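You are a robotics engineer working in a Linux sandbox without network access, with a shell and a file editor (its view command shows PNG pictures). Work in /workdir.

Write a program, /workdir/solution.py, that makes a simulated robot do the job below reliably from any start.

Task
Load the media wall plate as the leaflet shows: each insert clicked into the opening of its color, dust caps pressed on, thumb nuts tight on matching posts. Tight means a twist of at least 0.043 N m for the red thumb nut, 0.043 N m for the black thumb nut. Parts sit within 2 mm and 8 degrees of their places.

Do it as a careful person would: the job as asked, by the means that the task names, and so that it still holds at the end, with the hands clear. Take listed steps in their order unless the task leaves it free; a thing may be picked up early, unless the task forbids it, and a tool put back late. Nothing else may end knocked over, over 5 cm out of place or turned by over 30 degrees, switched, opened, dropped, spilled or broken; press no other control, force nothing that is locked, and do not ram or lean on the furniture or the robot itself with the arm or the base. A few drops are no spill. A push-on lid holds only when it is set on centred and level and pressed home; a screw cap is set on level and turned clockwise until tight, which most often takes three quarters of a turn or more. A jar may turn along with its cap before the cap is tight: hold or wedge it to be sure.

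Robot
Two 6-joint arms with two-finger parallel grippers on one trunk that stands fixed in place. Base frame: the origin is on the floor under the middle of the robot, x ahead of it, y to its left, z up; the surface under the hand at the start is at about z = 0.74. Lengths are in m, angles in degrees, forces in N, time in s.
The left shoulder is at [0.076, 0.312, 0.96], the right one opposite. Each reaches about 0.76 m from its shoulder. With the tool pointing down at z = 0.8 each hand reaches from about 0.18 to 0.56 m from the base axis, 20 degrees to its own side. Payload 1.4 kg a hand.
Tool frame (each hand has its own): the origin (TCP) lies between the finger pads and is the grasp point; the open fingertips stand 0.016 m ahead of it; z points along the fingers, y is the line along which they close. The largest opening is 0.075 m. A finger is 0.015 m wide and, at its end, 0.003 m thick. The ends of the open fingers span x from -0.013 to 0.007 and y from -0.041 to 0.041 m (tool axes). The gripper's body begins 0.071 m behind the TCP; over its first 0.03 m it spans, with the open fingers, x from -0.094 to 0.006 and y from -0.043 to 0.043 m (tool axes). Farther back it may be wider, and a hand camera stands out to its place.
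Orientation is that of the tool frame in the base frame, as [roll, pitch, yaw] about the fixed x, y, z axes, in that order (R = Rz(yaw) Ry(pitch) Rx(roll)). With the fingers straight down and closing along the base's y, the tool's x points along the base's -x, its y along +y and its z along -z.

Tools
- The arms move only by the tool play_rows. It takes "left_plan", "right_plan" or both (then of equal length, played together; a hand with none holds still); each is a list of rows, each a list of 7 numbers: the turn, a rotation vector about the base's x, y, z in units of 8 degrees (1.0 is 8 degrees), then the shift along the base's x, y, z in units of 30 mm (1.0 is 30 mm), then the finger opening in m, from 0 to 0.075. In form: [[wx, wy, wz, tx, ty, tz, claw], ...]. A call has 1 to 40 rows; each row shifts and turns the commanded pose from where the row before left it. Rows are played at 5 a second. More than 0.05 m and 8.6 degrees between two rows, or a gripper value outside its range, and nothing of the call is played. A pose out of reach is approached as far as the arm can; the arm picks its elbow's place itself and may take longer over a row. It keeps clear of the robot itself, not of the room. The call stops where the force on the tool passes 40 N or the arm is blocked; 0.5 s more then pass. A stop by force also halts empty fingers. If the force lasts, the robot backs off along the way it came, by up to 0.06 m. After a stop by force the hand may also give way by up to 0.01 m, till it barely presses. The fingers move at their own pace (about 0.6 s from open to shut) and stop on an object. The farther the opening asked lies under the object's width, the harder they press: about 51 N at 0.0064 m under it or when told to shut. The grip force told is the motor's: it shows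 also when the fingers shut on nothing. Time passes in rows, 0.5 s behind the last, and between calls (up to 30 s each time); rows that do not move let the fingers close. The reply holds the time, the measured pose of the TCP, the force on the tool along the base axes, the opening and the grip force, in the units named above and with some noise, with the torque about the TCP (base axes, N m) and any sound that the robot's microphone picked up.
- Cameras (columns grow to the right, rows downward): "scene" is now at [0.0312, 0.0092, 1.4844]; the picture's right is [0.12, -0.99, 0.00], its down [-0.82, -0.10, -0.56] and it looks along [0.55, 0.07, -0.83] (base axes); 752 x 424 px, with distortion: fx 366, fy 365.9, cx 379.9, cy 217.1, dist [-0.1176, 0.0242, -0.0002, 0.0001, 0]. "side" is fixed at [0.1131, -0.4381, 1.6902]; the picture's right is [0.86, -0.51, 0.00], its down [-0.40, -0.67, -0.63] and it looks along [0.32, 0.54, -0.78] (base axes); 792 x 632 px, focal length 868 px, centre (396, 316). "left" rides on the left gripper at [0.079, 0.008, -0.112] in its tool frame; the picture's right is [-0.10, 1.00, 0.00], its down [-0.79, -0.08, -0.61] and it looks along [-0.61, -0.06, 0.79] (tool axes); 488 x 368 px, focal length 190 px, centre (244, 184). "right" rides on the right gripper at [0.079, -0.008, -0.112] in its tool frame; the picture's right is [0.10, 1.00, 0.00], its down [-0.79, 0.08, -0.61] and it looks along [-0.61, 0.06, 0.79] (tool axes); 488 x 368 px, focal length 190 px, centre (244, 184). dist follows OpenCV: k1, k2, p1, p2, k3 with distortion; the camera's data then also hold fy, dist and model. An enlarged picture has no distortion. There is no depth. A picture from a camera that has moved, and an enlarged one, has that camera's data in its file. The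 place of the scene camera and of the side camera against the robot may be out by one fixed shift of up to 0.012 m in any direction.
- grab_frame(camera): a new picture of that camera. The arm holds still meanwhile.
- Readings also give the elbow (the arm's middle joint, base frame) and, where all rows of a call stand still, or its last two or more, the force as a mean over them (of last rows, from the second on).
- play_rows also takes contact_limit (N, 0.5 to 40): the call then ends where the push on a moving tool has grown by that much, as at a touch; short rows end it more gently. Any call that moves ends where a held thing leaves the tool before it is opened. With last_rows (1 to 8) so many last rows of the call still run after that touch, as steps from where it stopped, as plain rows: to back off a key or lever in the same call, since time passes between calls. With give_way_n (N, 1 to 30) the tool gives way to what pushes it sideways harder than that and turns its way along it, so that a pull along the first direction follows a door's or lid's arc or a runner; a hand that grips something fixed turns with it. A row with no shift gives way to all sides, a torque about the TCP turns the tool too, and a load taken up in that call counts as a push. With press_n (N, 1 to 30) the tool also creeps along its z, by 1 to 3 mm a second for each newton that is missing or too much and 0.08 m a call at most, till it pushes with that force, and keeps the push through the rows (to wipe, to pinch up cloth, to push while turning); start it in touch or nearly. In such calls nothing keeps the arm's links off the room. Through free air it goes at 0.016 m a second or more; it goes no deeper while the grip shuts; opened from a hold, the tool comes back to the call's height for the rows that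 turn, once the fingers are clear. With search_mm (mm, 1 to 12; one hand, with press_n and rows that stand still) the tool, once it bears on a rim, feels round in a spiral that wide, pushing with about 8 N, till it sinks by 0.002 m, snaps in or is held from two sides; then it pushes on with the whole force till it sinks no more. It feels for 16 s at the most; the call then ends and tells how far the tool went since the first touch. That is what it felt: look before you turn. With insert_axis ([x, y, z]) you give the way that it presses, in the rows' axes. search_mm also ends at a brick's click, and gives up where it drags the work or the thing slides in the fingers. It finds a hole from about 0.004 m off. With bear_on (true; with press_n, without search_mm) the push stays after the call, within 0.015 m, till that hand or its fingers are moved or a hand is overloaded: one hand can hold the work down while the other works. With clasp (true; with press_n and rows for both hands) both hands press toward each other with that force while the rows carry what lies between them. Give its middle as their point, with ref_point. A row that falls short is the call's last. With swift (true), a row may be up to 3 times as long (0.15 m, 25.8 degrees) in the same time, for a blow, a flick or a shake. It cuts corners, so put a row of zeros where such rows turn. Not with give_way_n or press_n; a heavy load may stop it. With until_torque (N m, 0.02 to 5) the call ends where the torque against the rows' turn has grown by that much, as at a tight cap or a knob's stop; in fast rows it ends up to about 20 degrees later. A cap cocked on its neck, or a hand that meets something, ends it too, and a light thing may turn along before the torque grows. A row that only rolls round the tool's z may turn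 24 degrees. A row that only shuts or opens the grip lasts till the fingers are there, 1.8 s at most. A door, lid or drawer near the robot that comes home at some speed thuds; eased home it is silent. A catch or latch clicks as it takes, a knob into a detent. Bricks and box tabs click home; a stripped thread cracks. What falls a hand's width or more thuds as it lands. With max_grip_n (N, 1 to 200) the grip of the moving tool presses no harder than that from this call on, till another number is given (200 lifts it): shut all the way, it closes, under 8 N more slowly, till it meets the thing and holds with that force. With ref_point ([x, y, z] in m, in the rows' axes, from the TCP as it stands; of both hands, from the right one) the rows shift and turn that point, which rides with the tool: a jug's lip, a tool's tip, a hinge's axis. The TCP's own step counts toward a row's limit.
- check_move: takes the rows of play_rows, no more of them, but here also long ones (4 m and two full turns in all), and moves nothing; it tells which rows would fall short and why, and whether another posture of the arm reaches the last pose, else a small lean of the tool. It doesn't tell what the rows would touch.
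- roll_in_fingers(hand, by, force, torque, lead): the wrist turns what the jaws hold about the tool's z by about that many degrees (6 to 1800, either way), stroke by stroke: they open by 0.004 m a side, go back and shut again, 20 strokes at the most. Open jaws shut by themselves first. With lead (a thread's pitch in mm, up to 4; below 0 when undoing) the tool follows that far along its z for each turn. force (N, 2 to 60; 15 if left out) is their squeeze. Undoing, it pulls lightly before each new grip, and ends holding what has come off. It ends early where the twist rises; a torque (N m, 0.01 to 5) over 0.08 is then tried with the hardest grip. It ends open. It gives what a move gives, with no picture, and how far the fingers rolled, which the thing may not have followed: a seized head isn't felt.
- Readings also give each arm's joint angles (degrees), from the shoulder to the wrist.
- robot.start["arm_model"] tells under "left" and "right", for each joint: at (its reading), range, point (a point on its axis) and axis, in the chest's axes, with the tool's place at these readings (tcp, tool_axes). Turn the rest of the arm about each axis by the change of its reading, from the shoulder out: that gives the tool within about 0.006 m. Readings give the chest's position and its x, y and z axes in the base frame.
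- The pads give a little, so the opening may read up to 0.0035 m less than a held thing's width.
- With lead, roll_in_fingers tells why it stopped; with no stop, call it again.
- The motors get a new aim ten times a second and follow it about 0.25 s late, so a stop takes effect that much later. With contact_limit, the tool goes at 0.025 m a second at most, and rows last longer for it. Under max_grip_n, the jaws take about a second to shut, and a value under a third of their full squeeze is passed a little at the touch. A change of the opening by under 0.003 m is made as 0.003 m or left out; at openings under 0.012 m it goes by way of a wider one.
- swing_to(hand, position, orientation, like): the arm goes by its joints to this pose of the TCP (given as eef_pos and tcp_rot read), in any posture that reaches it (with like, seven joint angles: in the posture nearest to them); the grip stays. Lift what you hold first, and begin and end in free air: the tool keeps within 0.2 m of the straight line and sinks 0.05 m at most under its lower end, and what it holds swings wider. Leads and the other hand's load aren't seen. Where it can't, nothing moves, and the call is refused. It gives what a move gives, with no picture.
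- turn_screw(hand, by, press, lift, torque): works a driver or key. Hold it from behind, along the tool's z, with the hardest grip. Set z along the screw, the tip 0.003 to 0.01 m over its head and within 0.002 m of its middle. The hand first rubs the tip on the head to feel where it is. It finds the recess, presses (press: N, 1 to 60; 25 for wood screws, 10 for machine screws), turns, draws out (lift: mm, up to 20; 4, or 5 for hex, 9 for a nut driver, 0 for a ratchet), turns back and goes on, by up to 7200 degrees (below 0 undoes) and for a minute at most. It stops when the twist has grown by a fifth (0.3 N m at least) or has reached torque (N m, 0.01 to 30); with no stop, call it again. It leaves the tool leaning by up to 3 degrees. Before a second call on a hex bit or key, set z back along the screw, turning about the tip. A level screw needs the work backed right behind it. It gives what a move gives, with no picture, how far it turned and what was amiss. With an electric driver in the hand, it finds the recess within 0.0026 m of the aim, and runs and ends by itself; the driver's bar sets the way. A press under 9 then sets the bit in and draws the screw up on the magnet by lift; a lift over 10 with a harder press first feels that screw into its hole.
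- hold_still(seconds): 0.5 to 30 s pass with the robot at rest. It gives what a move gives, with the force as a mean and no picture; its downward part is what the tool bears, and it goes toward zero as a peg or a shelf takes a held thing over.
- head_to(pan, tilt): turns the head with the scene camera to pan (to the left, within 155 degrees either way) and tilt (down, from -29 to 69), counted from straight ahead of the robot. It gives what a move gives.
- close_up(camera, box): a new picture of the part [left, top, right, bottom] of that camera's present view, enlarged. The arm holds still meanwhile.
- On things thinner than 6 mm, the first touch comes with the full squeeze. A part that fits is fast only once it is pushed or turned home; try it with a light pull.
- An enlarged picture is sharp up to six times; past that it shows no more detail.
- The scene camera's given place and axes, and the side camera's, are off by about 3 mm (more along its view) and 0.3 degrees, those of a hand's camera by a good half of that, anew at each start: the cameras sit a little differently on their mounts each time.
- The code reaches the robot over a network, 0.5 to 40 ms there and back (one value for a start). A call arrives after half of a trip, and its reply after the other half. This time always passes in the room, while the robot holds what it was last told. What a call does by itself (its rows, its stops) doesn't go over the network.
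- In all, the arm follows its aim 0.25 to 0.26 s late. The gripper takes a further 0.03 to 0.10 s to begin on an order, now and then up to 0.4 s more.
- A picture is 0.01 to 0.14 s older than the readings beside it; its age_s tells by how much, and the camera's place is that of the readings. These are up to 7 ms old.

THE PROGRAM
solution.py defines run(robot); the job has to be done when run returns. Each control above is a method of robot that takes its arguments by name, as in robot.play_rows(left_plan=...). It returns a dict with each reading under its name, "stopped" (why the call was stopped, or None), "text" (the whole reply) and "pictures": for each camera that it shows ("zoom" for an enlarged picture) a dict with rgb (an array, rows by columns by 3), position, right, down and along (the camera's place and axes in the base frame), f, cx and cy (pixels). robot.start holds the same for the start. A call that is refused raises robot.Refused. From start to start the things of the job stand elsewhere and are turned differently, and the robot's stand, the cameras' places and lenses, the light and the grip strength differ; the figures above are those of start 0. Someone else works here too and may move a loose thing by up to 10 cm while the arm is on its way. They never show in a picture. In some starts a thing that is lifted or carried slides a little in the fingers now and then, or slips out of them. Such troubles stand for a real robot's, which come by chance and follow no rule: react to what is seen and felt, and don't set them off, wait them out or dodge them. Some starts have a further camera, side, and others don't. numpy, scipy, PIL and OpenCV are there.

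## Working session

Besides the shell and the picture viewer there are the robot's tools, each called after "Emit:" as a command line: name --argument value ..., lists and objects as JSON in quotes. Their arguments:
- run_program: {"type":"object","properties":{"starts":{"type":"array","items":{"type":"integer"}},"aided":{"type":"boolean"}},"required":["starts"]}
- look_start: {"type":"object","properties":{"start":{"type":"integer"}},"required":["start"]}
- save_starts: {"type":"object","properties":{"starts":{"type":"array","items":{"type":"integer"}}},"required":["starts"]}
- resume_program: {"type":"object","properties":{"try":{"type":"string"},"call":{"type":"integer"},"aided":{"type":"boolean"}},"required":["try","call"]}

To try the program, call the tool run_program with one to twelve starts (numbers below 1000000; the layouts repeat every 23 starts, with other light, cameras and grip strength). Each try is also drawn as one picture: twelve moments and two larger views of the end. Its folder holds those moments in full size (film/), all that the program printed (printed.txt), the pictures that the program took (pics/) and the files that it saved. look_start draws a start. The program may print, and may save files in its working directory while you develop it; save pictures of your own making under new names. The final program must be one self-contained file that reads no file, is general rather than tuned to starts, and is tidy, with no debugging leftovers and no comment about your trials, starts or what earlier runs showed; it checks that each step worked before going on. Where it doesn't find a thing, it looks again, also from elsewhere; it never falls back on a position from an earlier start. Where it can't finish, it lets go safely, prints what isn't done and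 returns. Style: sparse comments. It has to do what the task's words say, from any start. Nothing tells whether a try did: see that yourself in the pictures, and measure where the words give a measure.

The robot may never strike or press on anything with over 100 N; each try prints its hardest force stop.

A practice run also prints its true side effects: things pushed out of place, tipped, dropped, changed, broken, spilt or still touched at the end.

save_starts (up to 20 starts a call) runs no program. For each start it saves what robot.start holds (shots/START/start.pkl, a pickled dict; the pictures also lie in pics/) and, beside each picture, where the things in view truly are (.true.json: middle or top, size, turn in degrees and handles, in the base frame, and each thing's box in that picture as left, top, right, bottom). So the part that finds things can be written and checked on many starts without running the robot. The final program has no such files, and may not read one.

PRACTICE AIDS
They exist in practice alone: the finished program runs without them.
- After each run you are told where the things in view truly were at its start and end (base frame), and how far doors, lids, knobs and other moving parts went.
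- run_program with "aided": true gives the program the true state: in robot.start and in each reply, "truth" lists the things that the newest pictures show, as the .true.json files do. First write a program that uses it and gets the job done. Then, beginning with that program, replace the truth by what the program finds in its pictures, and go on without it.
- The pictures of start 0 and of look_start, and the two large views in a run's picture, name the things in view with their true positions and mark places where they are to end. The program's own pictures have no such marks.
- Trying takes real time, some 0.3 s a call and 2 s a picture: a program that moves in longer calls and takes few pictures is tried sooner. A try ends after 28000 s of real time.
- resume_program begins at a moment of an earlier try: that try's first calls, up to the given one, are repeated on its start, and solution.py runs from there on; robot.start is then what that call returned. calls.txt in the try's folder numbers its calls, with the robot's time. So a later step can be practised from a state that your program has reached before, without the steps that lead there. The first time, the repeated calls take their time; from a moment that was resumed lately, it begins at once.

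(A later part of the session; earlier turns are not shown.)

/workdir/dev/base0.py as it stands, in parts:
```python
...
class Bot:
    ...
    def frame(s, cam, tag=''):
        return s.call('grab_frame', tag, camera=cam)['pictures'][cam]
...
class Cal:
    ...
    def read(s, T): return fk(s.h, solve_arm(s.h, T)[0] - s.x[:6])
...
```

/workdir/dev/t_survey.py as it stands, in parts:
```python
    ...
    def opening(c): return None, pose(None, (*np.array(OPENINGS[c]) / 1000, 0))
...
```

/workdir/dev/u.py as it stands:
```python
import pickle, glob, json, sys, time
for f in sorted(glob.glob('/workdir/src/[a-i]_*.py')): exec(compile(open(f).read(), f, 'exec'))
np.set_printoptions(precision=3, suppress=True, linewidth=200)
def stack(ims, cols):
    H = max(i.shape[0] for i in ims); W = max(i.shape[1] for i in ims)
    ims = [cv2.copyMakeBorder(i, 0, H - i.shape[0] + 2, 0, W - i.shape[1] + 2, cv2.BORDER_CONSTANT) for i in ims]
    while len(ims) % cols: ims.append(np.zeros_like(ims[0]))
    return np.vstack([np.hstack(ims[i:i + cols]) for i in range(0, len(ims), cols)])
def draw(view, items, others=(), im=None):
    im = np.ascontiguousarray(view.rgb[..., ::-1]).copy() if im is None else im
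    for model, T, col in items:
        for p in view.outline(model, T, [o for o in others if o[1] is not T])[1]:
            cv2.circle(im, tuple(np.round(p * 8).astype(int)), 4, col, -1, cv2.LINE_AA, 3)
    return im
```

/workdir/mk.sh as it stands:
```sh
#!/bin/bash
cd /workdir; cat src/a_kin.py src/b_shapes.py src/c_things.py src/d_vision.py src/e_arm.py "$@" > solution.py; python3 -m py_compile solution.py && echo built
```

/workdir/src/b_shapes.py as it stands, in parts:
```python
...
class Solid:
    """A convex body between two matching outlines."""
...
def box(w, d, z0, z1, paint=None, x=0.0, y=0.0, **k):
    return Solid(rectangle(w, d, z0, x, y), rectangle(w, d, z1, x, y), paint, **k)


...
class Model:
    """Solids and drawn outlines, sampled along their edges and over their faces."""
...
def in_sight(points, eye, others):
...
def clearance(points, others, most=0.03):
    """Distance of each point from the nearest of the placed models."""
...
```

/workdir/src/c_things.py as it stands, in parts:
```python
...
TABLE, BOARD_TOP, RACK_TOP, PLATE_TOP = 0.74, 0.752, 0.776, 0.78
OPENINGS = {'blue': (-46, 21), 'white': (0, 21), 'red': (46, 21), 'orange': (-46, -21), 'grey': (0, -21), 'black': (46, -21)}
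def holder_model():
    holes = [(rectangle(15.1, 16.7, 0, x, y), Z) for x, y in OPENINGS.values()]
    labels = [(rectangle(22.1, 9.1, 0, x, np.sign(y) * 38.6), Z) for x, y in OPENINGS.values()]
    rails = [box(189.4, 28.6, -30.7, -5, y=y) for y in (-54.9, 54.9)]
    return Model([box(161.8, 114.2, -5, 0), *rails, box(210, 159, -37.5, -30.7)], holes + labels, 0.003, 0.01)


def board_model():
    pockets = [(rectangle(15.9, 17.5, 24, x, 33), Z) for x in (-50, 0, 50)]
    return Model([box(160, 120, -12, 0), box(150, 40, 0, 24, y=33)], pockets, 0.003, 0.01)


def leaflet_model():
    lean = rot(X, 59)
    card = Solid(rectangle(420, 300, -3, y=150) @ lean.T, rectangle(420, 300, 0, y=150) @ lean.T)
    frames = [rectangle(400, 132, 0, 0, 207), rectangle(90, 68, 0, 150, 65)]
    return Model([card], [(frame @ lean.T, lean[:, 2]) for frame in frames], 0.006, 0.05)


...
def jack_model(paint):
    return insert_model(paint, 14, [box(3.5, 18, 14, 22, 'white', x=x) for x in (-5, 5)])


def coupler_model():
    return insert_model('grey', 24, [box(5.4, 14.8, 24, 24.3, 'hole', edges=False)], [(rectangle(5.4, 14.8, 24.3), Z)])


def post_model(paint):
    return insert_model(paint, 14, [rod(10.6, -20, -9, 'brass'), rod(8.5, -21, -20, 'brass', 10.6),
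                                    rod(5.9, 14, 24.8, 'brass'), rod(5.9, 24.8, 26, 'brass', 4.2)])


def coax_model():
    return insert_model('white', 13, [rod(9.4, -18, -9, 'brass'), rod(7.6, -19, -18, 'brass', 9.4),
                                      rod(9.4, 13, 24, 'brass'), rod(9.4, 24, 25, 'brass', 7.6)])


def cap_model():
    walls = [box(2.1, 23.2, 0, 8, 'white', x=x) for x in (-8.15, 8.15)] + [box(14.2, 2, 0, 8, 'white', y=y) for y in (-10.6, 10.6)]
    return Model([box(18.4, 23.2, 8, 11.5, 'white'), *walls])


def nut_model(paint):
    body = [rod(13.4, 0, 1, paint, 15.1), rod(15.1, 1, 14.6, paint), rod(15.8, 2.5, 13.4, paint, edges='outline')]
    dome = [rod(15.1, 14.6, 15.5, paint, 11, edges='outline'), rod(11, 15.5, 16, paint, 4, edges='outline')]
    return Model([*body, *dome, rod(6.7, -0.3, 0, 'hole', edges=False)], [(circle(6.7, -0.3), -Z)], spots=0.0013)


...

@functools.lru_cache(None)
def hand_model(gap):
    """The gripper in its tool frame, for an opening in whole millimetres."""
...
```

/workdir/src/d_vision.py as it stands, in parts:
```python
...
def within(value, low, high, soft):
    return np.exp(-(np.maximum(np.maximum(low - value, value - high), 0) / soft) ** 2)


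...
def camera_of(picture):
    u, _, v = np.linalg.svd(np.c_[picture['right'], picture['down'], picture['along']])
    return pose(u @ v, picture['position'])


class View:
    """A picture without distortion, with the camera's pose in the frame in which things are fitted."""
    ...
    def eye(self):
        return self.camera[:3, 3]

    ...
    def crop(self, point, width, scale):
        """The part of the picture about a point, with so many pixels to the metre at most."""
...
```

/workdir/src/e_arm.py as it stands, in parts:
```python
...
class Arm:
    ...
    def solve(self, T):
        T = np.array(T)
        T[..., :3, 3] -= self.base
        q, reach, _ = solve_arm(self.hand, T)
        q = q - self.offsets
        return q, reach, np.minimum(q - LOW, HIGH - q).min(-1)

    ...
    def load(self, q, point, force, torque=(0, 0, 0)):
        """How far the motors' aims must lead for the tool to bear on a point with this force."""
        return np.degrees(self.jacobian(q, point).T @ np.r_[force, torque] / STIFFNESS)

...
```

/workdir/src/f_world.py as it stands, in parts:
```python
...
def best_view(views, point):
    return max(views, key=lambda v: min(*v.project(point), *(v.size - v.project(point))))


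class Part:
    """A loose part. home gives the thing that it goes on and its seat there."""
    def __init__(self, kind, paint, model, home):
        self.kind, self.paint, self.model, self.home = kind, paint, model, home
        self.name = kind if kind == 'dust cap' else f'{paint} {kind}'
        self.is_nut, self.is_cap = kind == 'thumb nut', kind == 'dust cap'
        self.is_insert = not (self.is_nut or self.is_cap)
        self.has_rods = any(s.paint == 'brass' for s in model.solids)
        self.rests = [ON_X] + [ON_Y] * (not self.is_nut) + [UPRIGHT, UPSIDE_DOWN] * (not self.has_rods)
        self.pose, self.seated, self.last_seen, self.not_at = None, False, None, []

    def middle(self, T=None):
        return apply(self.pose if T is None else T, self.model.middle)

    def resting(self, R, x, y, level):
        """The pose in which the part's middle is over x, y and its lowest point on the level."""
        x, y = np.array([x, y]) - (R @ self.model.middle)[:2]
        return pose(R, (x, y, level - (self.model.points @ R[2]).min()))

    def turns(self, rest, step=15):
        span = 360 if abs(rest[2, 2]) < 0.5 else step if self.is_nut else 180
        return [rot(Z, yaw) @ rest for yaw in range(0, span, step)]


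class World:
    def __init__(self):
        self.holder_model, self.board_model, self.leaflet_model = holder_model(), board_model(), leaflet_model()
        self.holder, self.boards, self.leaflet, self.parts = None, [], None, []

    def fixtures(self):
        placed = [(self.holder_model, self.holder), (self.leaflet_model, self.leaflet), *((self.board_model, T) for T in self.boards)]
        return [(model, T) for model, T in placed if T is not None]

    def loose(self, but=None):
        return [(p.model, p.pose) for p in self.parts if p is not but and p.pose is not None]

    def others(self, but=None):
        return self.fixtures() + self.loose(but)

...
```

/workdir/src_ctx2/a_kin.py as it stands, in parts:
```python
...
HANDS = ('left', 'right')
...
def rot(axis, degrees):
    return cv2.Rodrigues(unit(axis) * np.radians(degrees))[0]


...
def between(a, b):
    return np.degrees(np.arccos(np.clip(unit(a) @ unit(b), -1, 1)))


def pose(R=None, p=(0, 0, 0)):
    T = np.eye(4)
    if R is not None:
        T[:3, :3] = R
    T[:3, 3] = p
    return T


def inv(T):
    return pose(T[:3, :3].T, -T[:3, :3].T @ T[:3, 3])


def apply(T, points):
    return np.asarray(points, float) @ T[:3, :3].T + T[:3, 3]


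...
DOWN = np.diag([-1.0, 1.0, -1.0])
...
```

View /workdir/start0/pics/000_scene.png

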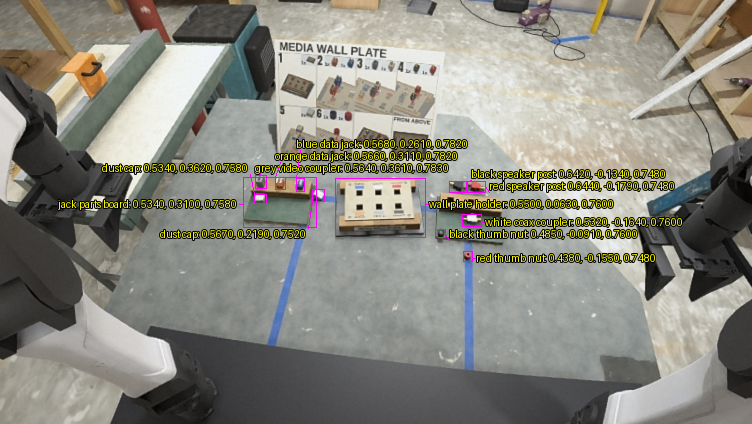

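View /workdir/start0/pics/000_side.png

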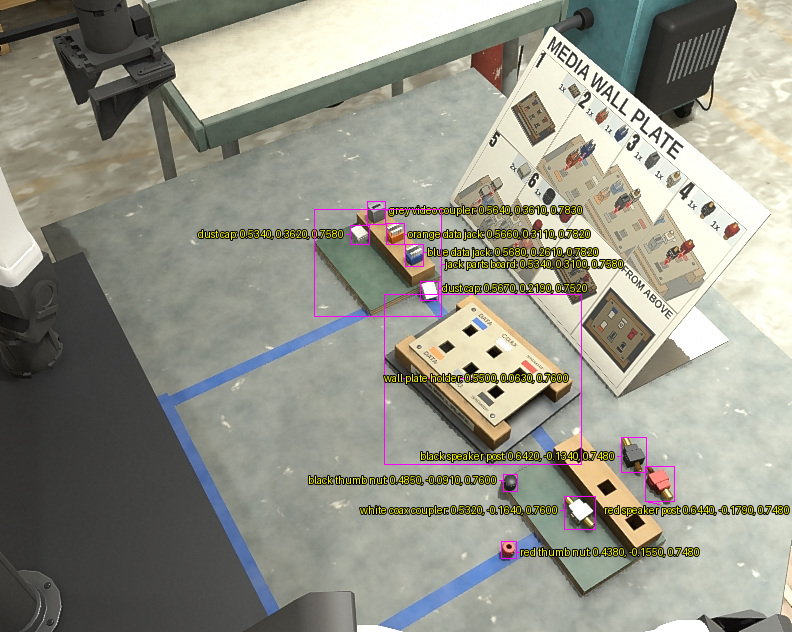

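```bash
cd /workdir
python3 - <<'E'
import re
s=open('src/c_things.py').read()
old=s[s.index('@functools.lru_cache(None)\ndef hand_model'):]
new='''# Sections of a finger: z, least x, most x and thickness in the tool frame (mm).
FINGER = np.array([(16.5, 1, 5.5, 2), (9, -8, 7, 3), (-15, -28, 7, 6.4), (-42, -58, 7, 17), (-52, -93, 7, 21), (-62, -94, 7, 25)])
HOUSING = [box(101, 88, -88, -62, x=-43.5, edges=False), box(60, 60, -200, -88, x=-44, edges=False),
           box(90, 24, -128, -108, x=30, edges=False), box(26, 40, -134, -106, x=86, edges=False)]
EYE = np.array([0.079, 0, -0.112])
TRUNK = Model([box(360, 940, 740, 860, edges=False), box(260, 400, 860, 1500, edges=False)], spots=1)


@functools.lru_cache(None)
def hand_model(gap):
    """The gripper without its camera, for an opening in whole millimetres."""
    solids = []
    for s in (-1, 1):
        rings = [np.array([[a, gap / 2, z], [b, gap / 2, z], [b, gap / 2 + t, z], [a, gap / 2 + t, z]]) * [1e-3, s * 1e-3, 1e-3]
                 for z, a, b, t in FINGER]
        solids += [Solid(u, v, edges=False) for u, v in zip(rings, rings[1:])]
    return Model(solids + HOUSING[:2], spots=1)


@functools.lru_cache(None)
def hand_points(shut, wide, fine=True):
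    """Points over the room that the gripper takes between two openings (mm), and the margin that each needs."""
    points = []
    for z in (16.5, 13, 9, 4, -2, -8, -15, -24, -33, -42, -52, -62) if fine else FINGER[:, 0]:
        a, b, t = (np.interp(-z, -FINGER[:, 0], FINGER[:, i]) for i in (1, 2, 3))
        xs = np.linspace(a, b, 2 + fine * int((b - a) / (7 - 0.12 * z)))
        ys = np.linspace(wide / 2 + t, shut / 2, 3 if fine else 1)
        points += [(x / 1000, s * y / 1000, z / 1000) for x in xs for y in ys for s in (-1, 1)]
    for solid in HOUSING:
        points += itertools.product(*np.linspace(solid.points.min(0), solid.points.max(0), 3 if fine else 2).T)
    points = np.array(points)
    return points, 0.0005 + 0.032 * np.linalg.norm((points - [0.003, 0, 0.016]) * [1, 0, 1], axis=1)
'''
s=s.replace(old,new)
open('src/c_things.py','w').write(s)

s=open('src/f_world.py').read()
s=s.replace('''        self.pose, self.seated, self.last_seen, self.not_at = None, False, None, []
''','''        self.spins = np.array([pose(rot(Z, a)) for a in range(0, 360, 15 if self.is_nut else 180)])
        self.pose, self.seated, self.last_seen, self.not_at = None, False, None, []

    def grips(self):
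        """The ways to hold the part: the line of closing, the point between the pads, and that point in the tool frame."""
        waist = Z * (0.0065 if self.is_cap else 0.011 if self.paint == 'grey' else 0.008)
        sides = [(axis, waist, (0.002, 0, 0.012)) for axis in ((X,) if self.is_nut else (X, Y))]
        return sides + [(axis, self.model.middle, (0.0015, 0, 0.0105)) for axis in (Z, -Z) if self.is_insert]
''')
s=s.replace('''class World:
    def __init__(self):
        self.holder_model, self.board_model, self.leaflet_model = holder_model(), board_model(), leaflet_model()
        self.holder, self.boards, self.leaflet, self.parts = None, [], None, []
''','''def leaflet_parts():
    """The parts in the order of the leaflet's steps, within a step the far row first."""
    kinds = (('data jack', 'blue', jack_model('blue')), ('data jack', 'orange', jack_model('orange')),
             ('coax coupler', 'white', coax_model()), ('video coupler', 'grey', coupler_model()),
             ('speaker post', 'red', post_model('red')), ('speaker post', 'black', post_model('black')))
    inserts = {c: Part(kind, c, model, (None, pose(None, np.r_[OPENINGS[c], 0] / 1000))) for kind, c, model in kinds}
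    top = pose(None, (0, 0, 0.014))
    caps = [Part('dust cap', 'white', cap_model(), (inserts[c], top)) for c in ('blue', 'orange')]
    return [*inserts.values(), *caps, *(Part('thumb nut', c, nut_model(c), (inserts[c], top)) for c in ('red', 'black'))]


class World:
    def __init__(self):
        self.holder_model, self.board_model, self.leaflet_model = holder_model(), board_model(), leaflet_model()
        self.holder, self.boards, self.leaflet, self.parts = None, [], None, leaflet_parts()
''')
open('src/f_world.py','w').write(s)
E
cat > src/g_plan.py <<'E'


# ---------------------------------------------------------------- planning

NEVER = 1e6
LEANS = {0: 0.0, -1: 0.1, 1: 0.1, -2: 0.4, 2: 0.4}
SPOTS = [(x, y) for x in (0.32, 0.39) for y in (-0.3, -0.2, -0.1, 0, 0.1, 0.2, 0.3)]


def tool_pose(point, yaw, tilt):
    """The tool heading this way, its fingers tilted forward from straight down."""
    return pose(rot(Z, yaw) @ DOWN @ rot(Y, -tilt), point)


def raised(T, height):
    return T + pose(None, (0, 0, height)) - np.eye(4)


def slant(T):
    """The fingers' angle from straight down."""
    return np.degrees(np.arccos(np.clip(-T[..., 2, 2], -1, 1)))


def room(T, cloud, others):
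    """For each tool pose, the gripper's least distance from all things, in units of the margin that it needs."""
    points, margins = cloud
    placed = points @ T[:, :3, :3].transpose(0, 2, 1) + T[:, None, :3, 3]
    least = ((placed[..., 2] - TABLE) / margins).min(1)
    free = least > 0
    least[free] = np.minimum(least[free], (clearance(placed[free], others + [(TRUNK, np.eye(4))], 0.025) / margins).min(1))
    return least


def strain(arm, T):
    """The cost of the arm's postures for these tool poses."""
    _, reach, joint = arm.solve(T)
    cost = 0.4 * np.clip(1 - reach / 0.04, 0, 1) ** 2 + 0.5 * np.clip(1 - joint / 16, 0, 1) ** 2
    return np.where((reach > 0.008) & (joint > 4), cost, NEVER)


class Planner:
    """Finds the cheapest way to bring a part to its seat, setting it down on the table to grip it anew where needed."""

    def __init__(self, world, arms, part):
        self.world, self.arms, self.part, self.others = world, arms, part, world.others(part)
        grips = part.grips()
        self.widths = np.array([np.abs(axis) @ (part.model.high - part.model.low) for axis, _, _ in grips])
        self.grasps = np.array([[pose(rot(axis, a) @ np.c_[np.roll(axis, 2) * axis.sum(), axis, np.roll(axis, 1)], point) @ pose(None, -np.array(pad))
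                                 for a in range(0, 360, 10)] for axis, point, pad in grips])
        spots = [s for s in SPOTS if clearance(np.array([[*s, TABLE + 0.005]]), self.others, 0.06)[0] > 0.045]
        self.stages = np.array([part.resting(R, *spot, TABLE) for spot in spots for rest in part.rests for R in part.turns(rest, 30)])
        self.to_go, self.holding = self.values()

    def costs(self, poses, grasps, width, spare=0.005, slope=0.1, fine=True, least=1.0):
        """The cost of each grasp of the part in each pose, for each arm and each spin that leaves the part the same."""
        T = poses[:, None, None] @ self.part.spins[:, None] @ grasps
        cost = np.full((len(self.arms), *T.shape[:3]), NEVER)
        level = (np.abs(T[..., 2, 1]) < slope) & (T[..., 2, 2] < -0.3)
        T = T[level]
        each = np.array([np.maximum(strain(arm, T), strain(arm, raised(T, 0.04))) for arm in self.arms])
        open_ = each.min(0) < NEVER
        cloud = hand_points(round(1000 * width), round(1000 * (width + 2 * spare)), fine)
        free = np.zeros(len(T))
        free[open_] = room(T[open_], cloud, self.others)
        cost[:, level] = each + np.where(free > least, 0.6 / np.maximum(free, 0.3) ** 2, NEVER) + 0.3 * np.abs(T[:, 2, 1])
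        return cost

    def seat_costs(self, grasps, width):
        seat = self.world.seat(self.part)
        tilt = slant(seat @ grasps)
        return self.costs(seat[None], grasps, width, 0.004, 0.25, least=0.5)[:, 0] + 0.005 * tilt + 0.7 * (tilt > 46)

    def values(self):
        """The cost still to come for the part lying in each staging pose, and for the part held in each grasp."""
        ways = list(zip(self.grasps, self.widths))
        seat = np.stack([self.seat_costs(*way).min(1) for way in ways], 1)
        take = np.stack([self.costs(self.stages, *way, fine=False).min(2) for way in ways], 2)
        leave = np.min([np.roll(take, k, -1) + cost for k, cost in LEANS.items()], axis=0)
        holding = seat
        for _ in range(4):
            to_go = 1 + (take + holding[:, None]).min((0, 2, 3))
            holding = np.minimum(seat, (leave + to_go[:, None, None]).min(1))
        return to_go, holding

    def grasp(self, shunned=()):
        """The best way to take the part where it lies: cost, arm, tool pose in the part's frame, width and spare opening."""
        part, best = self.part, (NEVER,)
        for spare, least, extra in ((0.005, 1.0, 0), (0.0025, 0.8, 0.5), (0.002, -0.3, 3)):
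            for i, (grasps, width) in enumerate(zip(self.grasps, self.widths)):
                cost = self.costs(part.pose[None], grasps, width, spare, 0.7, least=least)[:, 0] + self.holding[:, None, i] + extra
                tools = part.pose @ part.spins[:, None] @ grasps
                eyes = tools[..., :3, :3] @ EYE + tools[..., :3, 3] + [0, 0, 0.03]
                cost += 0.6 * ~in_sight(eyes.reshape(-1, 3), part.middle(), self.others).reshape(eyes.shape[:2])
                for T in shunned:
                    cost += 1.5 * within(np.linalg.norm(tools[..., :3, :3] - T[:3, :3], axis=(2, 3)), 0, 0.2, 0.3)
                arm, spin, a = np.unravel_index(cost.argmin(), cost.shape)
                if cost.min() < best[0]:
                    best = cost.min(), self.arms[arm], part.spins[spin] @ grasps[a], width, spare
        return best if best[0] < NEVER else None

    def destination(self, arm, held, width, may_seat=True):
        """Where to bring the part that sits so in the tool frame: cost, the part's pose, and whether that is its seat."""
        part, n, grasp = self.part, self.arms.index(arm), inv(held)
        cost = self.seat_costs(grasp[None], width)[n, :, 0] + NEVER * (not may_seat)
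        best = cost.min(), self.world.seat(part) @ part.spins[cost.argmin()], True
        for k, extra in LEANS.items():
            lean = pose(rot(grasp[:3, 1], 10 * k), part.model.middle) @ pose(None, -part.model.middle)
            cost = self.costs(self.stages, (lean @ grasp)[None], width, slope=0.25, fine=False, least=0.2)[n, ..., 0]
            cost += extra + np.minimum(self.to_go, 20)[:, None]
            stage, spin = np.unravel_index(cost.argmin(), cost.shape)
            if cost.min() < best[0]:
                T = self.stages[stage] @ part.spins[spin] @ lean
                best = cost.min(), part.resting(T[:3, :3], *part.middle(T)[:2], TABLE), False
        return best if best[0] < NEVER else None
E
cat > dev/t_plan.py <<'E'
exec(open('/workdir/dev/u.py').read())
class Stub(Arm):
    def __init__(s, h): s.hand, s.offsets, s.base = h, np.zeros(6), np.zeros(3)
arms = [Stub(h) for h in HANDS]
def desc(T):
    R = T[:3, :3]; yaw = np.degrees(np.arctan2(-R[0, 1], R[1, 1])); d = rot(Z, -yaw) @ R[:, 2]
    return '%d/%d' % (round(yaw), round(np.degrees(np.arctan2(d[0], -d[2]))))
seen = set()
for f in sorted(glob.glob(f'runs/{sys.argv[1]}/found.pkl'), key=lambda f: int(f.split('start')[1].split('/')[0])):
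    n = int(f.split('start')[1].split('/')[0])
    if n % 23 in seen: continue
    seen.add(n % 23)
    w = World(); w.holder, w.boards, w.leaflet, poses, shift = pickle.load(open(f, 'rb'))
    for p, T in zip(w.parts, poses): p.pose = T
    t0 = time.time(); out = []
    for p in w.parts:
        if p.pose is None: out.append(p.name + ' none'); continue
        pl = Planner(w, arms, p); steps = []; total = None
        for k in range(5):
            g = pl.grasp()
            if g is None: steps.append('NOGRASP'); break
            c, arm, G, width, spare = g; total = total or c
            d = pl.destination(arm, inv(G), width)
            if d is None: steps.append('NODEST'); break
            steps.append('%s%s%s %s>%s' % (arm.hand[0].upper(), 'xyz'[np.abs(G[:3, 1]).argmax()], {0.005: '', 0.0025: '!', 0.002: '!!'}[spare], desc(p.pose @ G), desc(d[1] @ G)) + ('' if d[2] else '@%.2f,%.1f' % tuple(p.middle(d[1])[:2])))
            if d[2]: break
            i = np.argmin([np.abs((S @ s)[:3] - d[1][:3]).sum() for S in pl.stages for s in p.spins]) // len(p.spins); p.pose = pl.stages[i]
        if len(sys.argv) > 2 or len(steps) > 1 or 'NO' in steps[0] or total > 1: out.append('%s%s %.1f: %s' % (p.paint[:3], p.kind.split()[1][0], total or -1, ' | '.join(steps)))
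        p.pose, p.seated = w.seat(p), True
    print(n, '%.0fs' % (time.time() - t0), '\n   '.join(out), flush=True)
E
OMP_NUM_THREADS=1 python3 dev/t_plan.py '016_start0' all
```

```text
0 6s bluj 0.3: Lx 2/30>9/30
   oraj 0.2: Lx 2/20>9/20
   whic 2.3: Rz 4/50>0/-30@0.32,-0.3 | Rx -90/-30>9/60
   grec 0.2: Lx 2/20>9/20
   redp 4.7: Rz! -8/30>150/30@0.32,0.1 | Ly -120/-30>-81/60
   blap 2.9: Rz -17/40>0/-30@0.32,-0.3 | Rx -90/-30>9/60
   whic 4.2: Ly!! -12/17>-81/30
   whic 0.5: Ly 5/30>-81/30
   redn 2.4: Ly -44/50>60/-30@0.32,0.0 | Ly -120/-30>-21/60
   blan 0.3: Ly -32/29>-6/30
```

```bash
cd /workdir && (OMP_NUM_THREADS=1 python3 dev/t_plan.py '016_start*' > /tmp/p1.txt & OMP_NUM_THREADS=1 python3 dev/t_plan.py '017_start1?' > /tmp/p2.txt; OMP_NUM_THREADS=1 python3 dev/t_plan.py '017_start[12]' >> /tmp/p2.txt; wait); cat /tmp/p1.txt /tmp/p2.txt
```

```text
0 6s whic 2.3: Rz 4/50>0/-30@0.32,-0.3 | Rx -90/-30>9/60
   redp 4.7: Rz! -8/30>150/30@0.32,0.1 | Ly -120/-30>-81/60
   blap 2.9: Rz -17/40>0/-30@0.32,-0.3 | Rx -90/-30>9/60
   whic 4.2: Ly!! -12/17>-81/30
   redn 2.4: Ly -44/50>60/-30@0.32,0.0 | Ly -120/-30>-21/60
3 6s whic 2.2: Rz 90/40>60/40@0.32,-0.3 | Rx -30/-30>0/60
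   redp 2.3: Rz 10/30>-60/30@0.32,-0.3 | Rx 30/-30>0/60
   blap 3.4: Rz! 9/50>-120/-30@0.32,-0.3 | Rx -30/-30>0/60
   whic 1.5: Ly 73/29>90/-60
   blan 1.9: Ry -18/49>60/-30@0.32,-0.3 | Ry 60/50>150/-40
4 7s whic 2.3: Rz 30/31>150/30@0.32,0.1 | Lx -120/-30>-3/60
   redp 2.5: Rz 4/50>-120/-30@0.32,-0.3 | Rx -30/-30>-3/60
   blap 3.5: Ry 42/40>60/40@0.32,-0.3 | Rz -30/-30>60/50@0.32,-0.3 | Rx -30/-30>-3/60
   redn 2.1: Rx 92/11>90/10@0.32,-0.3 | Rx -75/30>12/30
5 6s whic 1.8: Ry -91/-2>60/-20@0.32,-0.3 | Ry 60/50>-85/-40
   redp 7.0: Rz!! -15/20>-60/20@0.39,-0.3 | Ry 30/50>-85/-40
   blap 1.8: Ry -80/0>60/0@0.32,-0.3 | Ry 60/50>-85/-40
   whic 10.7: Lx!! -55/30>5/30
6 6s whic 2.3: Rz 65/50>0/-30@0.32,-0.3 | Rx -90/-30>0/60
   redp -1.0: NOGRASP
   redn 1.6: Rx 88/10>90/10@0.32,-0.3 | Rx -75/30>30/30
7 7s whic 1.2: Lx -155/-31>-8/60
   redp 1.1: Rx 0/59>-8/60
   blap 13.9: Rz!! 0/30>150/30@0.32,0.1 | Ly -120/-30>-98/60
   whic 2.0: Ly 4/42>30/-30@0.32,0.1 | Lx -60/20>-8/20
8 6s whic 3.8: Ry 63/50>60/40@0.32,-0.3 | Rz -30/-30>60/50@0.32,-0.3 | Rx -30/-30>12/60
   redp 2.3: Rz 24/50>-120/-30@0.32,-0.3 | Rx -30/-30>12/60
   redn 2.4: Ly -46/50>60/-30@0.32,0.0 | Ly -120/-30>-18/60
9 6s whic 12.1: Rx!! 73/50>60/50@0.32,0.0 | Lx 60/-30>8/60
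   redp 2.2: Rx 41/40>-60/40@0.32,-0.3 | Rx -60/-30>8/60
   blap 2.4: Rz 74/49>-120/-30@0.32,-0.3 | Rx -30/-30>8/60
10 6s whic 3.5: Ry 9/30>-90/30@0.32,-0.3 | Rz 0/-30>60/50@0.32,-0.3 | Rx -30/-30>-4/60
   redp 2.3: Lz -43/50>30/-30@0.32,0.0 | Rx 120/-30>-4/60
   blap 2.2: Rx -18/40>-60/40@0.32,-0.3 | Rx 120/-30>-4/60
   whic 1.6: Ly -68/10>-120/10@0.39,0.2 | Ly 60/50>86/-40
11 5s redp 2.1: Rz -11/40>-60/40@0.39,-0.2 | Ry 30/50>-93/-40
   blap 1.7: Rz 59/0>-30/0@0.32,-0.3 | Ry 60/50>-93/-40
   redn -1.0: NOGRASP
12 5s whic -1.0: NOGRASP
   redp 2.2: Rz 6/40>60/40@0.32,-0.3 | Rx -30/-30>1/60
   blap 2.5: Ry 19/20>120/20@0.39,-0.2 | Ry -60/50>-89/-40
13 6s whic 1.1: Rx 0/50>-10/50
   blap 3.1: Ry 60/40>60/40@0.32,-0.3 | Ry -120/-30>80/60
   whic 10.4: Ly!! -56/-20>-60/50@0.32,-0.3 | Ry -60/-30>80/60
   blan 1.9: Ly -16/50>-120/-30@0.32,0.0 | Ly -120/50>-145/-40
14 7s whic -1.0: NOGRASP
   blap 2.5: Rz -26/50>0/-30@0.32,-0.3 | Rx -90/-30>4/60
   whic 3.7: Ly! -123/-30>-60/50@0.32,-0.3 | Ry -60/-30>94/60
15 6s whic 2.3: Ry 40/40>-60/30@0.32,-0.1 | Ry 120/50>-90/-40
   blap 2.2: Rx 22/19>90/20@0.32,-0.3 | Rx -90/-30>0/60
   whic 1.6: Ly -42/10>-120/10@0.39,0.2 | Ly 60/50>90/-40
16 6s redp 2.4: Rz -15/50>0/-30@0.32,-0.3 | Rx -90/-30>3/60
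   blap 2.5: Rz 71/50>0/-30@0.32,-0.3 | Rx -90/-30>3/60
   whic -1.0: NOGRASP
   whic 4.0: Ly! 88/-30>-60/50@0.32,-0.3 | Ry -60/-30>93/60
   redn -1.0: NOGRASP
17 6s whic 1.9: Rz -6/20>150/20@0.32,0.1 | Ry 60/50>-86/-40
   blap 2.4: Lz -54/50>-60/-30@0.32,0.2 | Lx 30/-30>4/60
   whic 1.2: Ly 98/-29>-86/60
18 6s whic 1.1: Rx 0/51>-3/50
   redp 2.4: Lz -68/50>-120/-30@0.32,0.0 | Rx -30/-30>-3/60
   blap 2.4: Rz -13/50>-120/-30@0.32,-0.3 | Rx -30/-30>-3/60
   whic 2.3: Ly 6/51>30/-30@0.32,0.0 | Lx -60/40>-3/40
   black thumb nut none
19 6s whic 1.1: Rx -1/61>-7/60
   blap 3.3: Ry 2/39>60/20@0.32,-0.3 | Ry -120/-30>83/60
1 6s whic 2.6: Rz -9/50>0/-30@0.32,-0.3 | Rx -90/-30>-4/60
   redp 2.5: Lz -10/50>30/-30@0.32,0.0 | Rx -60/-30>-4/60
   whic 2.2: Lx -57/22>-4/60
2 6s whic 3.3: Rz 4/30>60/30@0.32,-0.3 | Rx -30/-30>-6/60
   redp 2.5: Lz -65/50>-120/-30@0.32,0.0 | Rx -30/-30>-6/60
   blap 2.4: Rz 27/50>0/-30@0.32,-0.3 | Rx -90/-30>-6/60
   whic -1.0: NOGRASP
```

```bash
cd /workdir && cat > dev/t_hard.py <<'E'
exec(open('/workdir/dev/u.py').read())
ims = []
for n, i in eval(sys.argv[1]):
    f = sorted(glob.glob(f'runs/01[67]_start{n}/found.pkl'))[-1]; d = pickle.load(open(f.replace('found', 'data'), 'rb'))
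    w = World(); w.holder, w.boards, w.leaflet, poses, shift = pickle.load(open(f, 'rb'))
    for p, T in zip(w.parts, poses): p.pose = T
    p = w.parts[i]; tiles = [View(t, camera_of(t)) for t in d['tiles' if 'over' in d else 'views']]
    v = best_view(tiles, p.middle()); c = v.crop(p.middle(), 0.12, 4500); im = cv2.resize(c.rgb[..., ::-1], (260, 260), interpolation=cv2.INTER_CUBIC)
    top = np.full((260, 260, 3), 255, np.uint8)
    for m, T in w.others():
        for s in m.solids:
            q = (apply(T, s.points) - p.middle())[:, ::-1][:, 1:] * -2100 + 130
            cv2.polylines(top, [cv2.convexHull(np.int32(q))], True, (0, 0, 255) if m is p.model else (0, 0, 0))
    cv2.putText(top, f'{n} {p.name} {p.middle()[0]:.2f} {p.middle()[1]:.2f}', (2, 12), 0, 0.42, (255, 0, 0)); cv2.putText(top, 'z %.3f zax %.0f' % (p.middle()[2], between(p.pose[:3, 2], Z)), (2, 26), 0, 0.42, (255, 0, 0))
    ims += [im, top]
cv2.imwrite('/tmp/hard.png', stack(ims, 6))
E
python3 dev/t_hard.py '[(6,4),(11,8),(14,2),(16,6),(16,8),(2,6),(0,6),(5,4),(5,6),(7,5),(9,2),(13,6)]'
```

```text
(no output)
```

View /tmp/hard.png

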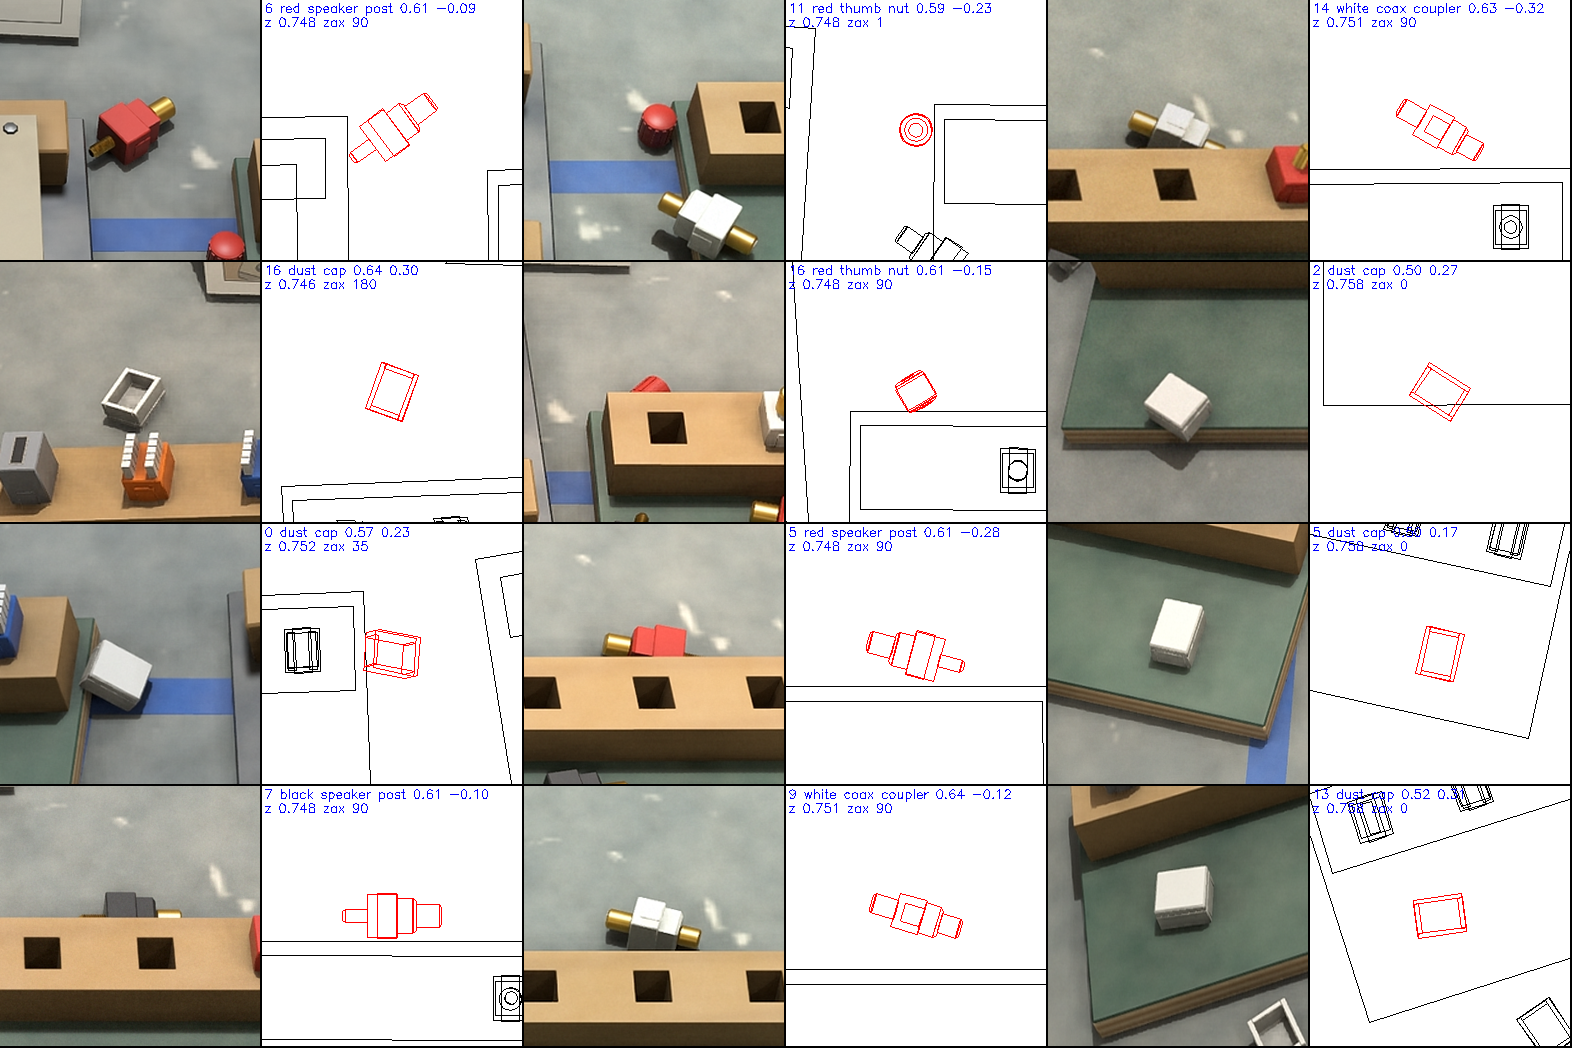

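```bash
cd /workdir && cat > dev/t_pinch.py <<'E'
exec(open('/workdir/dev/u.py').read())
class Stub(Arm):
    def __init__(s, h): s.hand, s.offsets, s.base = h, np.zeros(6), np.zeros(3)
arms = [Stub(h) for h in HANDS]
def desc(T):
    R = T[:3, :3]; yaw = np.degrees(np.arctan2(-R[0, 1], R[1, 1])); d = rot(Z, -yaw) @ R[:, 2]
    return '%d/%d/%d' % (round(yaw), round(np.degrees(np.arctan2(d[0], -d[2]))), round(np.degrees(np.arcsin(R[2, 1]))))
def pinches(part, others, rng, n=60000):
    skin = apply(part.pose, np.vstack([part.model.at[::2], part.model.spot]))
    R = Rotation.from_euler('ZXY', np.c_[rng.uniform(-180, 180, n), rng.uniform(-25, 25, n), rng.uniform(-50, 60, n)], degrees=True).as_matrix() @ DOWN
    inner = skin[rng.integers(len(skin), size=n)]
    T = np.tile(np.eye(4), (n, 1, 1)); T[:, :3, :3] = R; T[:, :3, 3] = inner - R @ [0.002, 0, 0.013]
    st = np.array([np.maximum(strain(a, T), strain(a, raised(T, 0.04))) for a in arms]); keep = st.min(0) < NEVER; T, st = T[keep], st[:, keep]
    p = (skin - T[:, None, :3, 3]) @ T[:, :3, :3]; x, y, z = p.transpose(2, 0, 1)
    depth = np.minimum.reduce([0.0165 - z, 0.0065 - x, 0.012 - 0.768 * z + 0.64 * x, 0.0119 - 0.64 * z + 0.768 * x])
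    hi, lo = np.where(depth > 0, y, -1).max(1), np.where(depth > 0, y, 1).min(1)
    a, b = np.where(depth > 0.002, y, -1).argmax(1), np.where(depth > 0.002, y, 1).argmin(1); i = np.arange(len(T))
    inner_hi, inner_lo = np.where(depth > 0.002, y, -1).max(1), np.where(depth > 0.002, y, 1).min(1)
    slope = np.maximum(hi - inner_hi, inner_lo - lo) / 0.002; width = hi - lo
    skew = np.hypot(x[i, a] - x[i, b], z[i, a] - z[i, b]) / np.maximum(width, 1e-3)
    ok = (slope < 0.45) & (skew < 0.45) & (width > 0.004)
    T = T[ok]; T[:, :3, 3] += T[:, :3, 1] * ((hi + lo) / 2)[ok, None]; st, width, slope, skew = st[:, ok], width[ok], slope[ok], skew[ok]
    free = np.zeros(len(T))
    for w in set(np.round(width * 1000)):
        m = np.round(width * 1000) == w; free[m] = room(T[m], hand_points(w, w + 5), others)
    return T, st, width, slope, skew, free
for n, i in [(6,4),(11,8),(14,2),(16,8),(0,6),(5,4),(7,5),(9,2),(12,2)]:
    f = sorted(glob.glob(f'runs/01[67]_start{n}/found.pkl'))[-1]
    w = World(); w.holder, w.boards, w.leaflet, poses, shift = pickle.load(open(f, 'rb'))
    for k, (p, T) in enumerate(zip(w.parts, poses)): p.pose = T if k >= i else w.seat(p)
    p = w.parts[i]; t0 = time.time()
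    T, st, width, slope, skew, free = pinches(p, w.others(p), np.random.default_rng(0))
    print(n, p.name, len(T), (free > 1).sum(), '%.1fs' % (time.time() - t0))
    for k in np.argsort(-free)[:4]:
        print('    ', 'LR'[st[:, k].argmin()], desc(T[k]), 'room %.1f w %.1f slope %.2f skew %.2f strain %.2f' % (free[k], width[k] * 1000, slope[k], skew[k], st[:, k].min()), 1000 * apply(inv(p.pose) @ T[k], (0.002, 0, 0.013)).round(4))
E
OMP_NUM_THREADS=1 python3 dev/t_pinch.py
```

```text
6 red speaker post 2087 207 2.3s
     R -61/30/24 room 3.2 w 10.7 slope 0.19 skew 0.06 strain 0.00 [  3.3  -1.7 -21. ]
     R 107/29/-15 room 3.2 w 22.6 slope 0.43 skew 0.11 strain 0.14 [ 3.1 -1.6 -2.9]
     R -50/20/21 room 3.2 w 10.8 slope 0.20 skew 0.09 strain 0.01 [  2.7  -1.  -15.8]
     R -30/14/20 room 3.2 w 25.4 slope 0.37 skew 0.05 strain 0.20 [ 5.3 -0.2  3.3]
11 red thumb nut 6612 153 3.8s
     R 84/17/-1 room 3.2 w 15.4 slope 0.42 skew 0.08 strain 0.23 [1.1 7.7 7.3]
     R 92/3/-10 room 3.2 w 16.0 slope 0.20 skew 0.07 strain 0.03 [-0.3  5.  12.3]
     R 78/12/-9 room 3.2 w 16.1 slope 0.18 skew 0.05 strain 0.02 [-0.1  2.1 14.5]
     R 79/15/-4 room 3.2 w 15.4 slope 0.36 skew 0.10 strain 0.13 [1.8 7.1 6.9]
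14 white coax coupler 2417 183 2.4s
     R 57/24/-10 room 3.2 w 17.4 slope 0.26 skew 0.01 strain 0.04 [ 0.4 10.3 13. ]
     R 81/3/-17 room 3.2 w 11.5 slope 0.36 skew 0.30 strain 0.15 [ 0.2 -2.2 22.1]
     R -11/38/-10 room 3.2 w 35.6 slope 0.33 skew 0.03 strain 0.00 [-2.   5.8  8.8]
     R -2/22/-7 room 3.2 w 26.2 slope 0.12 skew 0.06 strain 0.15 [0.9 6.7 2.6]
16 red thumb nut 5150 8 2.3s
     R 18/28/14 room 2.4 w 15.8 slope 0.26 skew 0.17 strain 0.05 [ 2.  -1.4 -0.1]
     R 7/23/8 room 2.4 w 17.6 slope 0.45 skew 0.05 strain 0.19 [-0.1 -1.8  1.7]
     R 12/23/15 room 2.4 w 17.3 slope 0.33 skew 0.09 strain 0.22 [ 1.1 -1.2  3.3]
     R 21/25/2 room 1.6 w 15.9 slope 0.30 skew 0.10 strain 0.11 [ 2.2 -0.9 -0.1]
0 dust cap 4772 310 3.8s
     L -22/13/23 room 3.2 w 25.4 slope 0.22 skew 0.16 strain 0.00 [0.7 0.2 9.1]
     L -99/24/-1 room 3.2 w 19.8 slope 0.32 skew 0.06 strain 0.30 [0.2 9.4 9.2]
     L -91/24/-3 room 3.2 w 21.0 slope 0.30 skew 0.36 strain 0.24 [-0.6  4.3  8.3]
     L -93/3/8 room 3.2 w 22.1 slope 0.40 skew 0.18 strain 0.00 [ 0.1 -5.6  7. ]
5 red speaker post 3542 116 2.5s
     R 17/22/12 room 3.2 w 28.5 slope 0.45 skew 0.25 strain 0.25 [ 6.  -0.7  3.7]
     R -2/23/-5 room 3.2 w 36.6 slope 0.21 skew 0.07 strain 0.11 [ 2.1 -9.1 -4.2]
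     R 2/20/3 room 3.2 w 37.7 slope 0.19 skew 0.06 strain 0.21 [ 1.7 -4.9 -3.9]
     R -104/10/9 room 3.2 w 10.0 slope 0.38 skew 0.02 strain 0.30 [  4.2   0.7 -20.5]
7 black speaker post 2212 12 1.5s
     R 5/34/6 room 3.2 w 23.6 slope 0.32 skew 0.06 strain 0.00 [7.7 8.3 2.6]
     R 2/25/7 room 3.2 w 35.9 slope 0.12 skew 0.05 strain 0.24 [ 6.3  4.7 -3.7]
     R -10/29/7 room 2.3 w 36.6 slope 0.20 skew 0.06 strain 0.12 [ 5.6  7.7 -4. ]
     R 7/33/5 room 2.3 w 23.9 slope 0.25 skew 0.05 strain 0.00 [ 2.2 10.6  3.7]
9 white coax coupler 1272 175 1.2s
     R 70/48/3 room 3.2 w 17.2 slope 0.11 skew 0.13 strain 0.12 [-0.1  8.2  2.5]
     R -11/35/-9 room 3.2 w 44.6 slope 0.05 skew 0.05 strain 0.22 [0.7 1.  3.1]
     R 14/33/0 room 3.2 w 28.5 slope 0.44 skew 0.28 strain 0.25 [-8.6 -0.7 15.8]
     R 67/36/-4 room 3.2 w 14.7 slope 0.00 skew 0.12 strain 0.13 [ 0.1  8.4 -6.9]
12 white coax coupler 4223 33 4.4s
     R -14/29/-16 room 3.2 w 24.7 slope 0.29 skew 0.04 strain 0.06 [ 2.9 10.   1.9]
     R -8/36/-5 room 3.2 w 23.0 slope 0.19 skew 0.07 strain 0.00 [ 4.6 10.4  1.9]
     R -1/17/3 room 3.2 w 22.3 slope 0.06 skew 0.11 strain 0.23 [6.2 7.9 2. ]
     R 1/21/1 room 3.2 w 22.3 slope 0.21 skew 0.10 strain 0.07 [ 0.4 10.9  2.4]
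```

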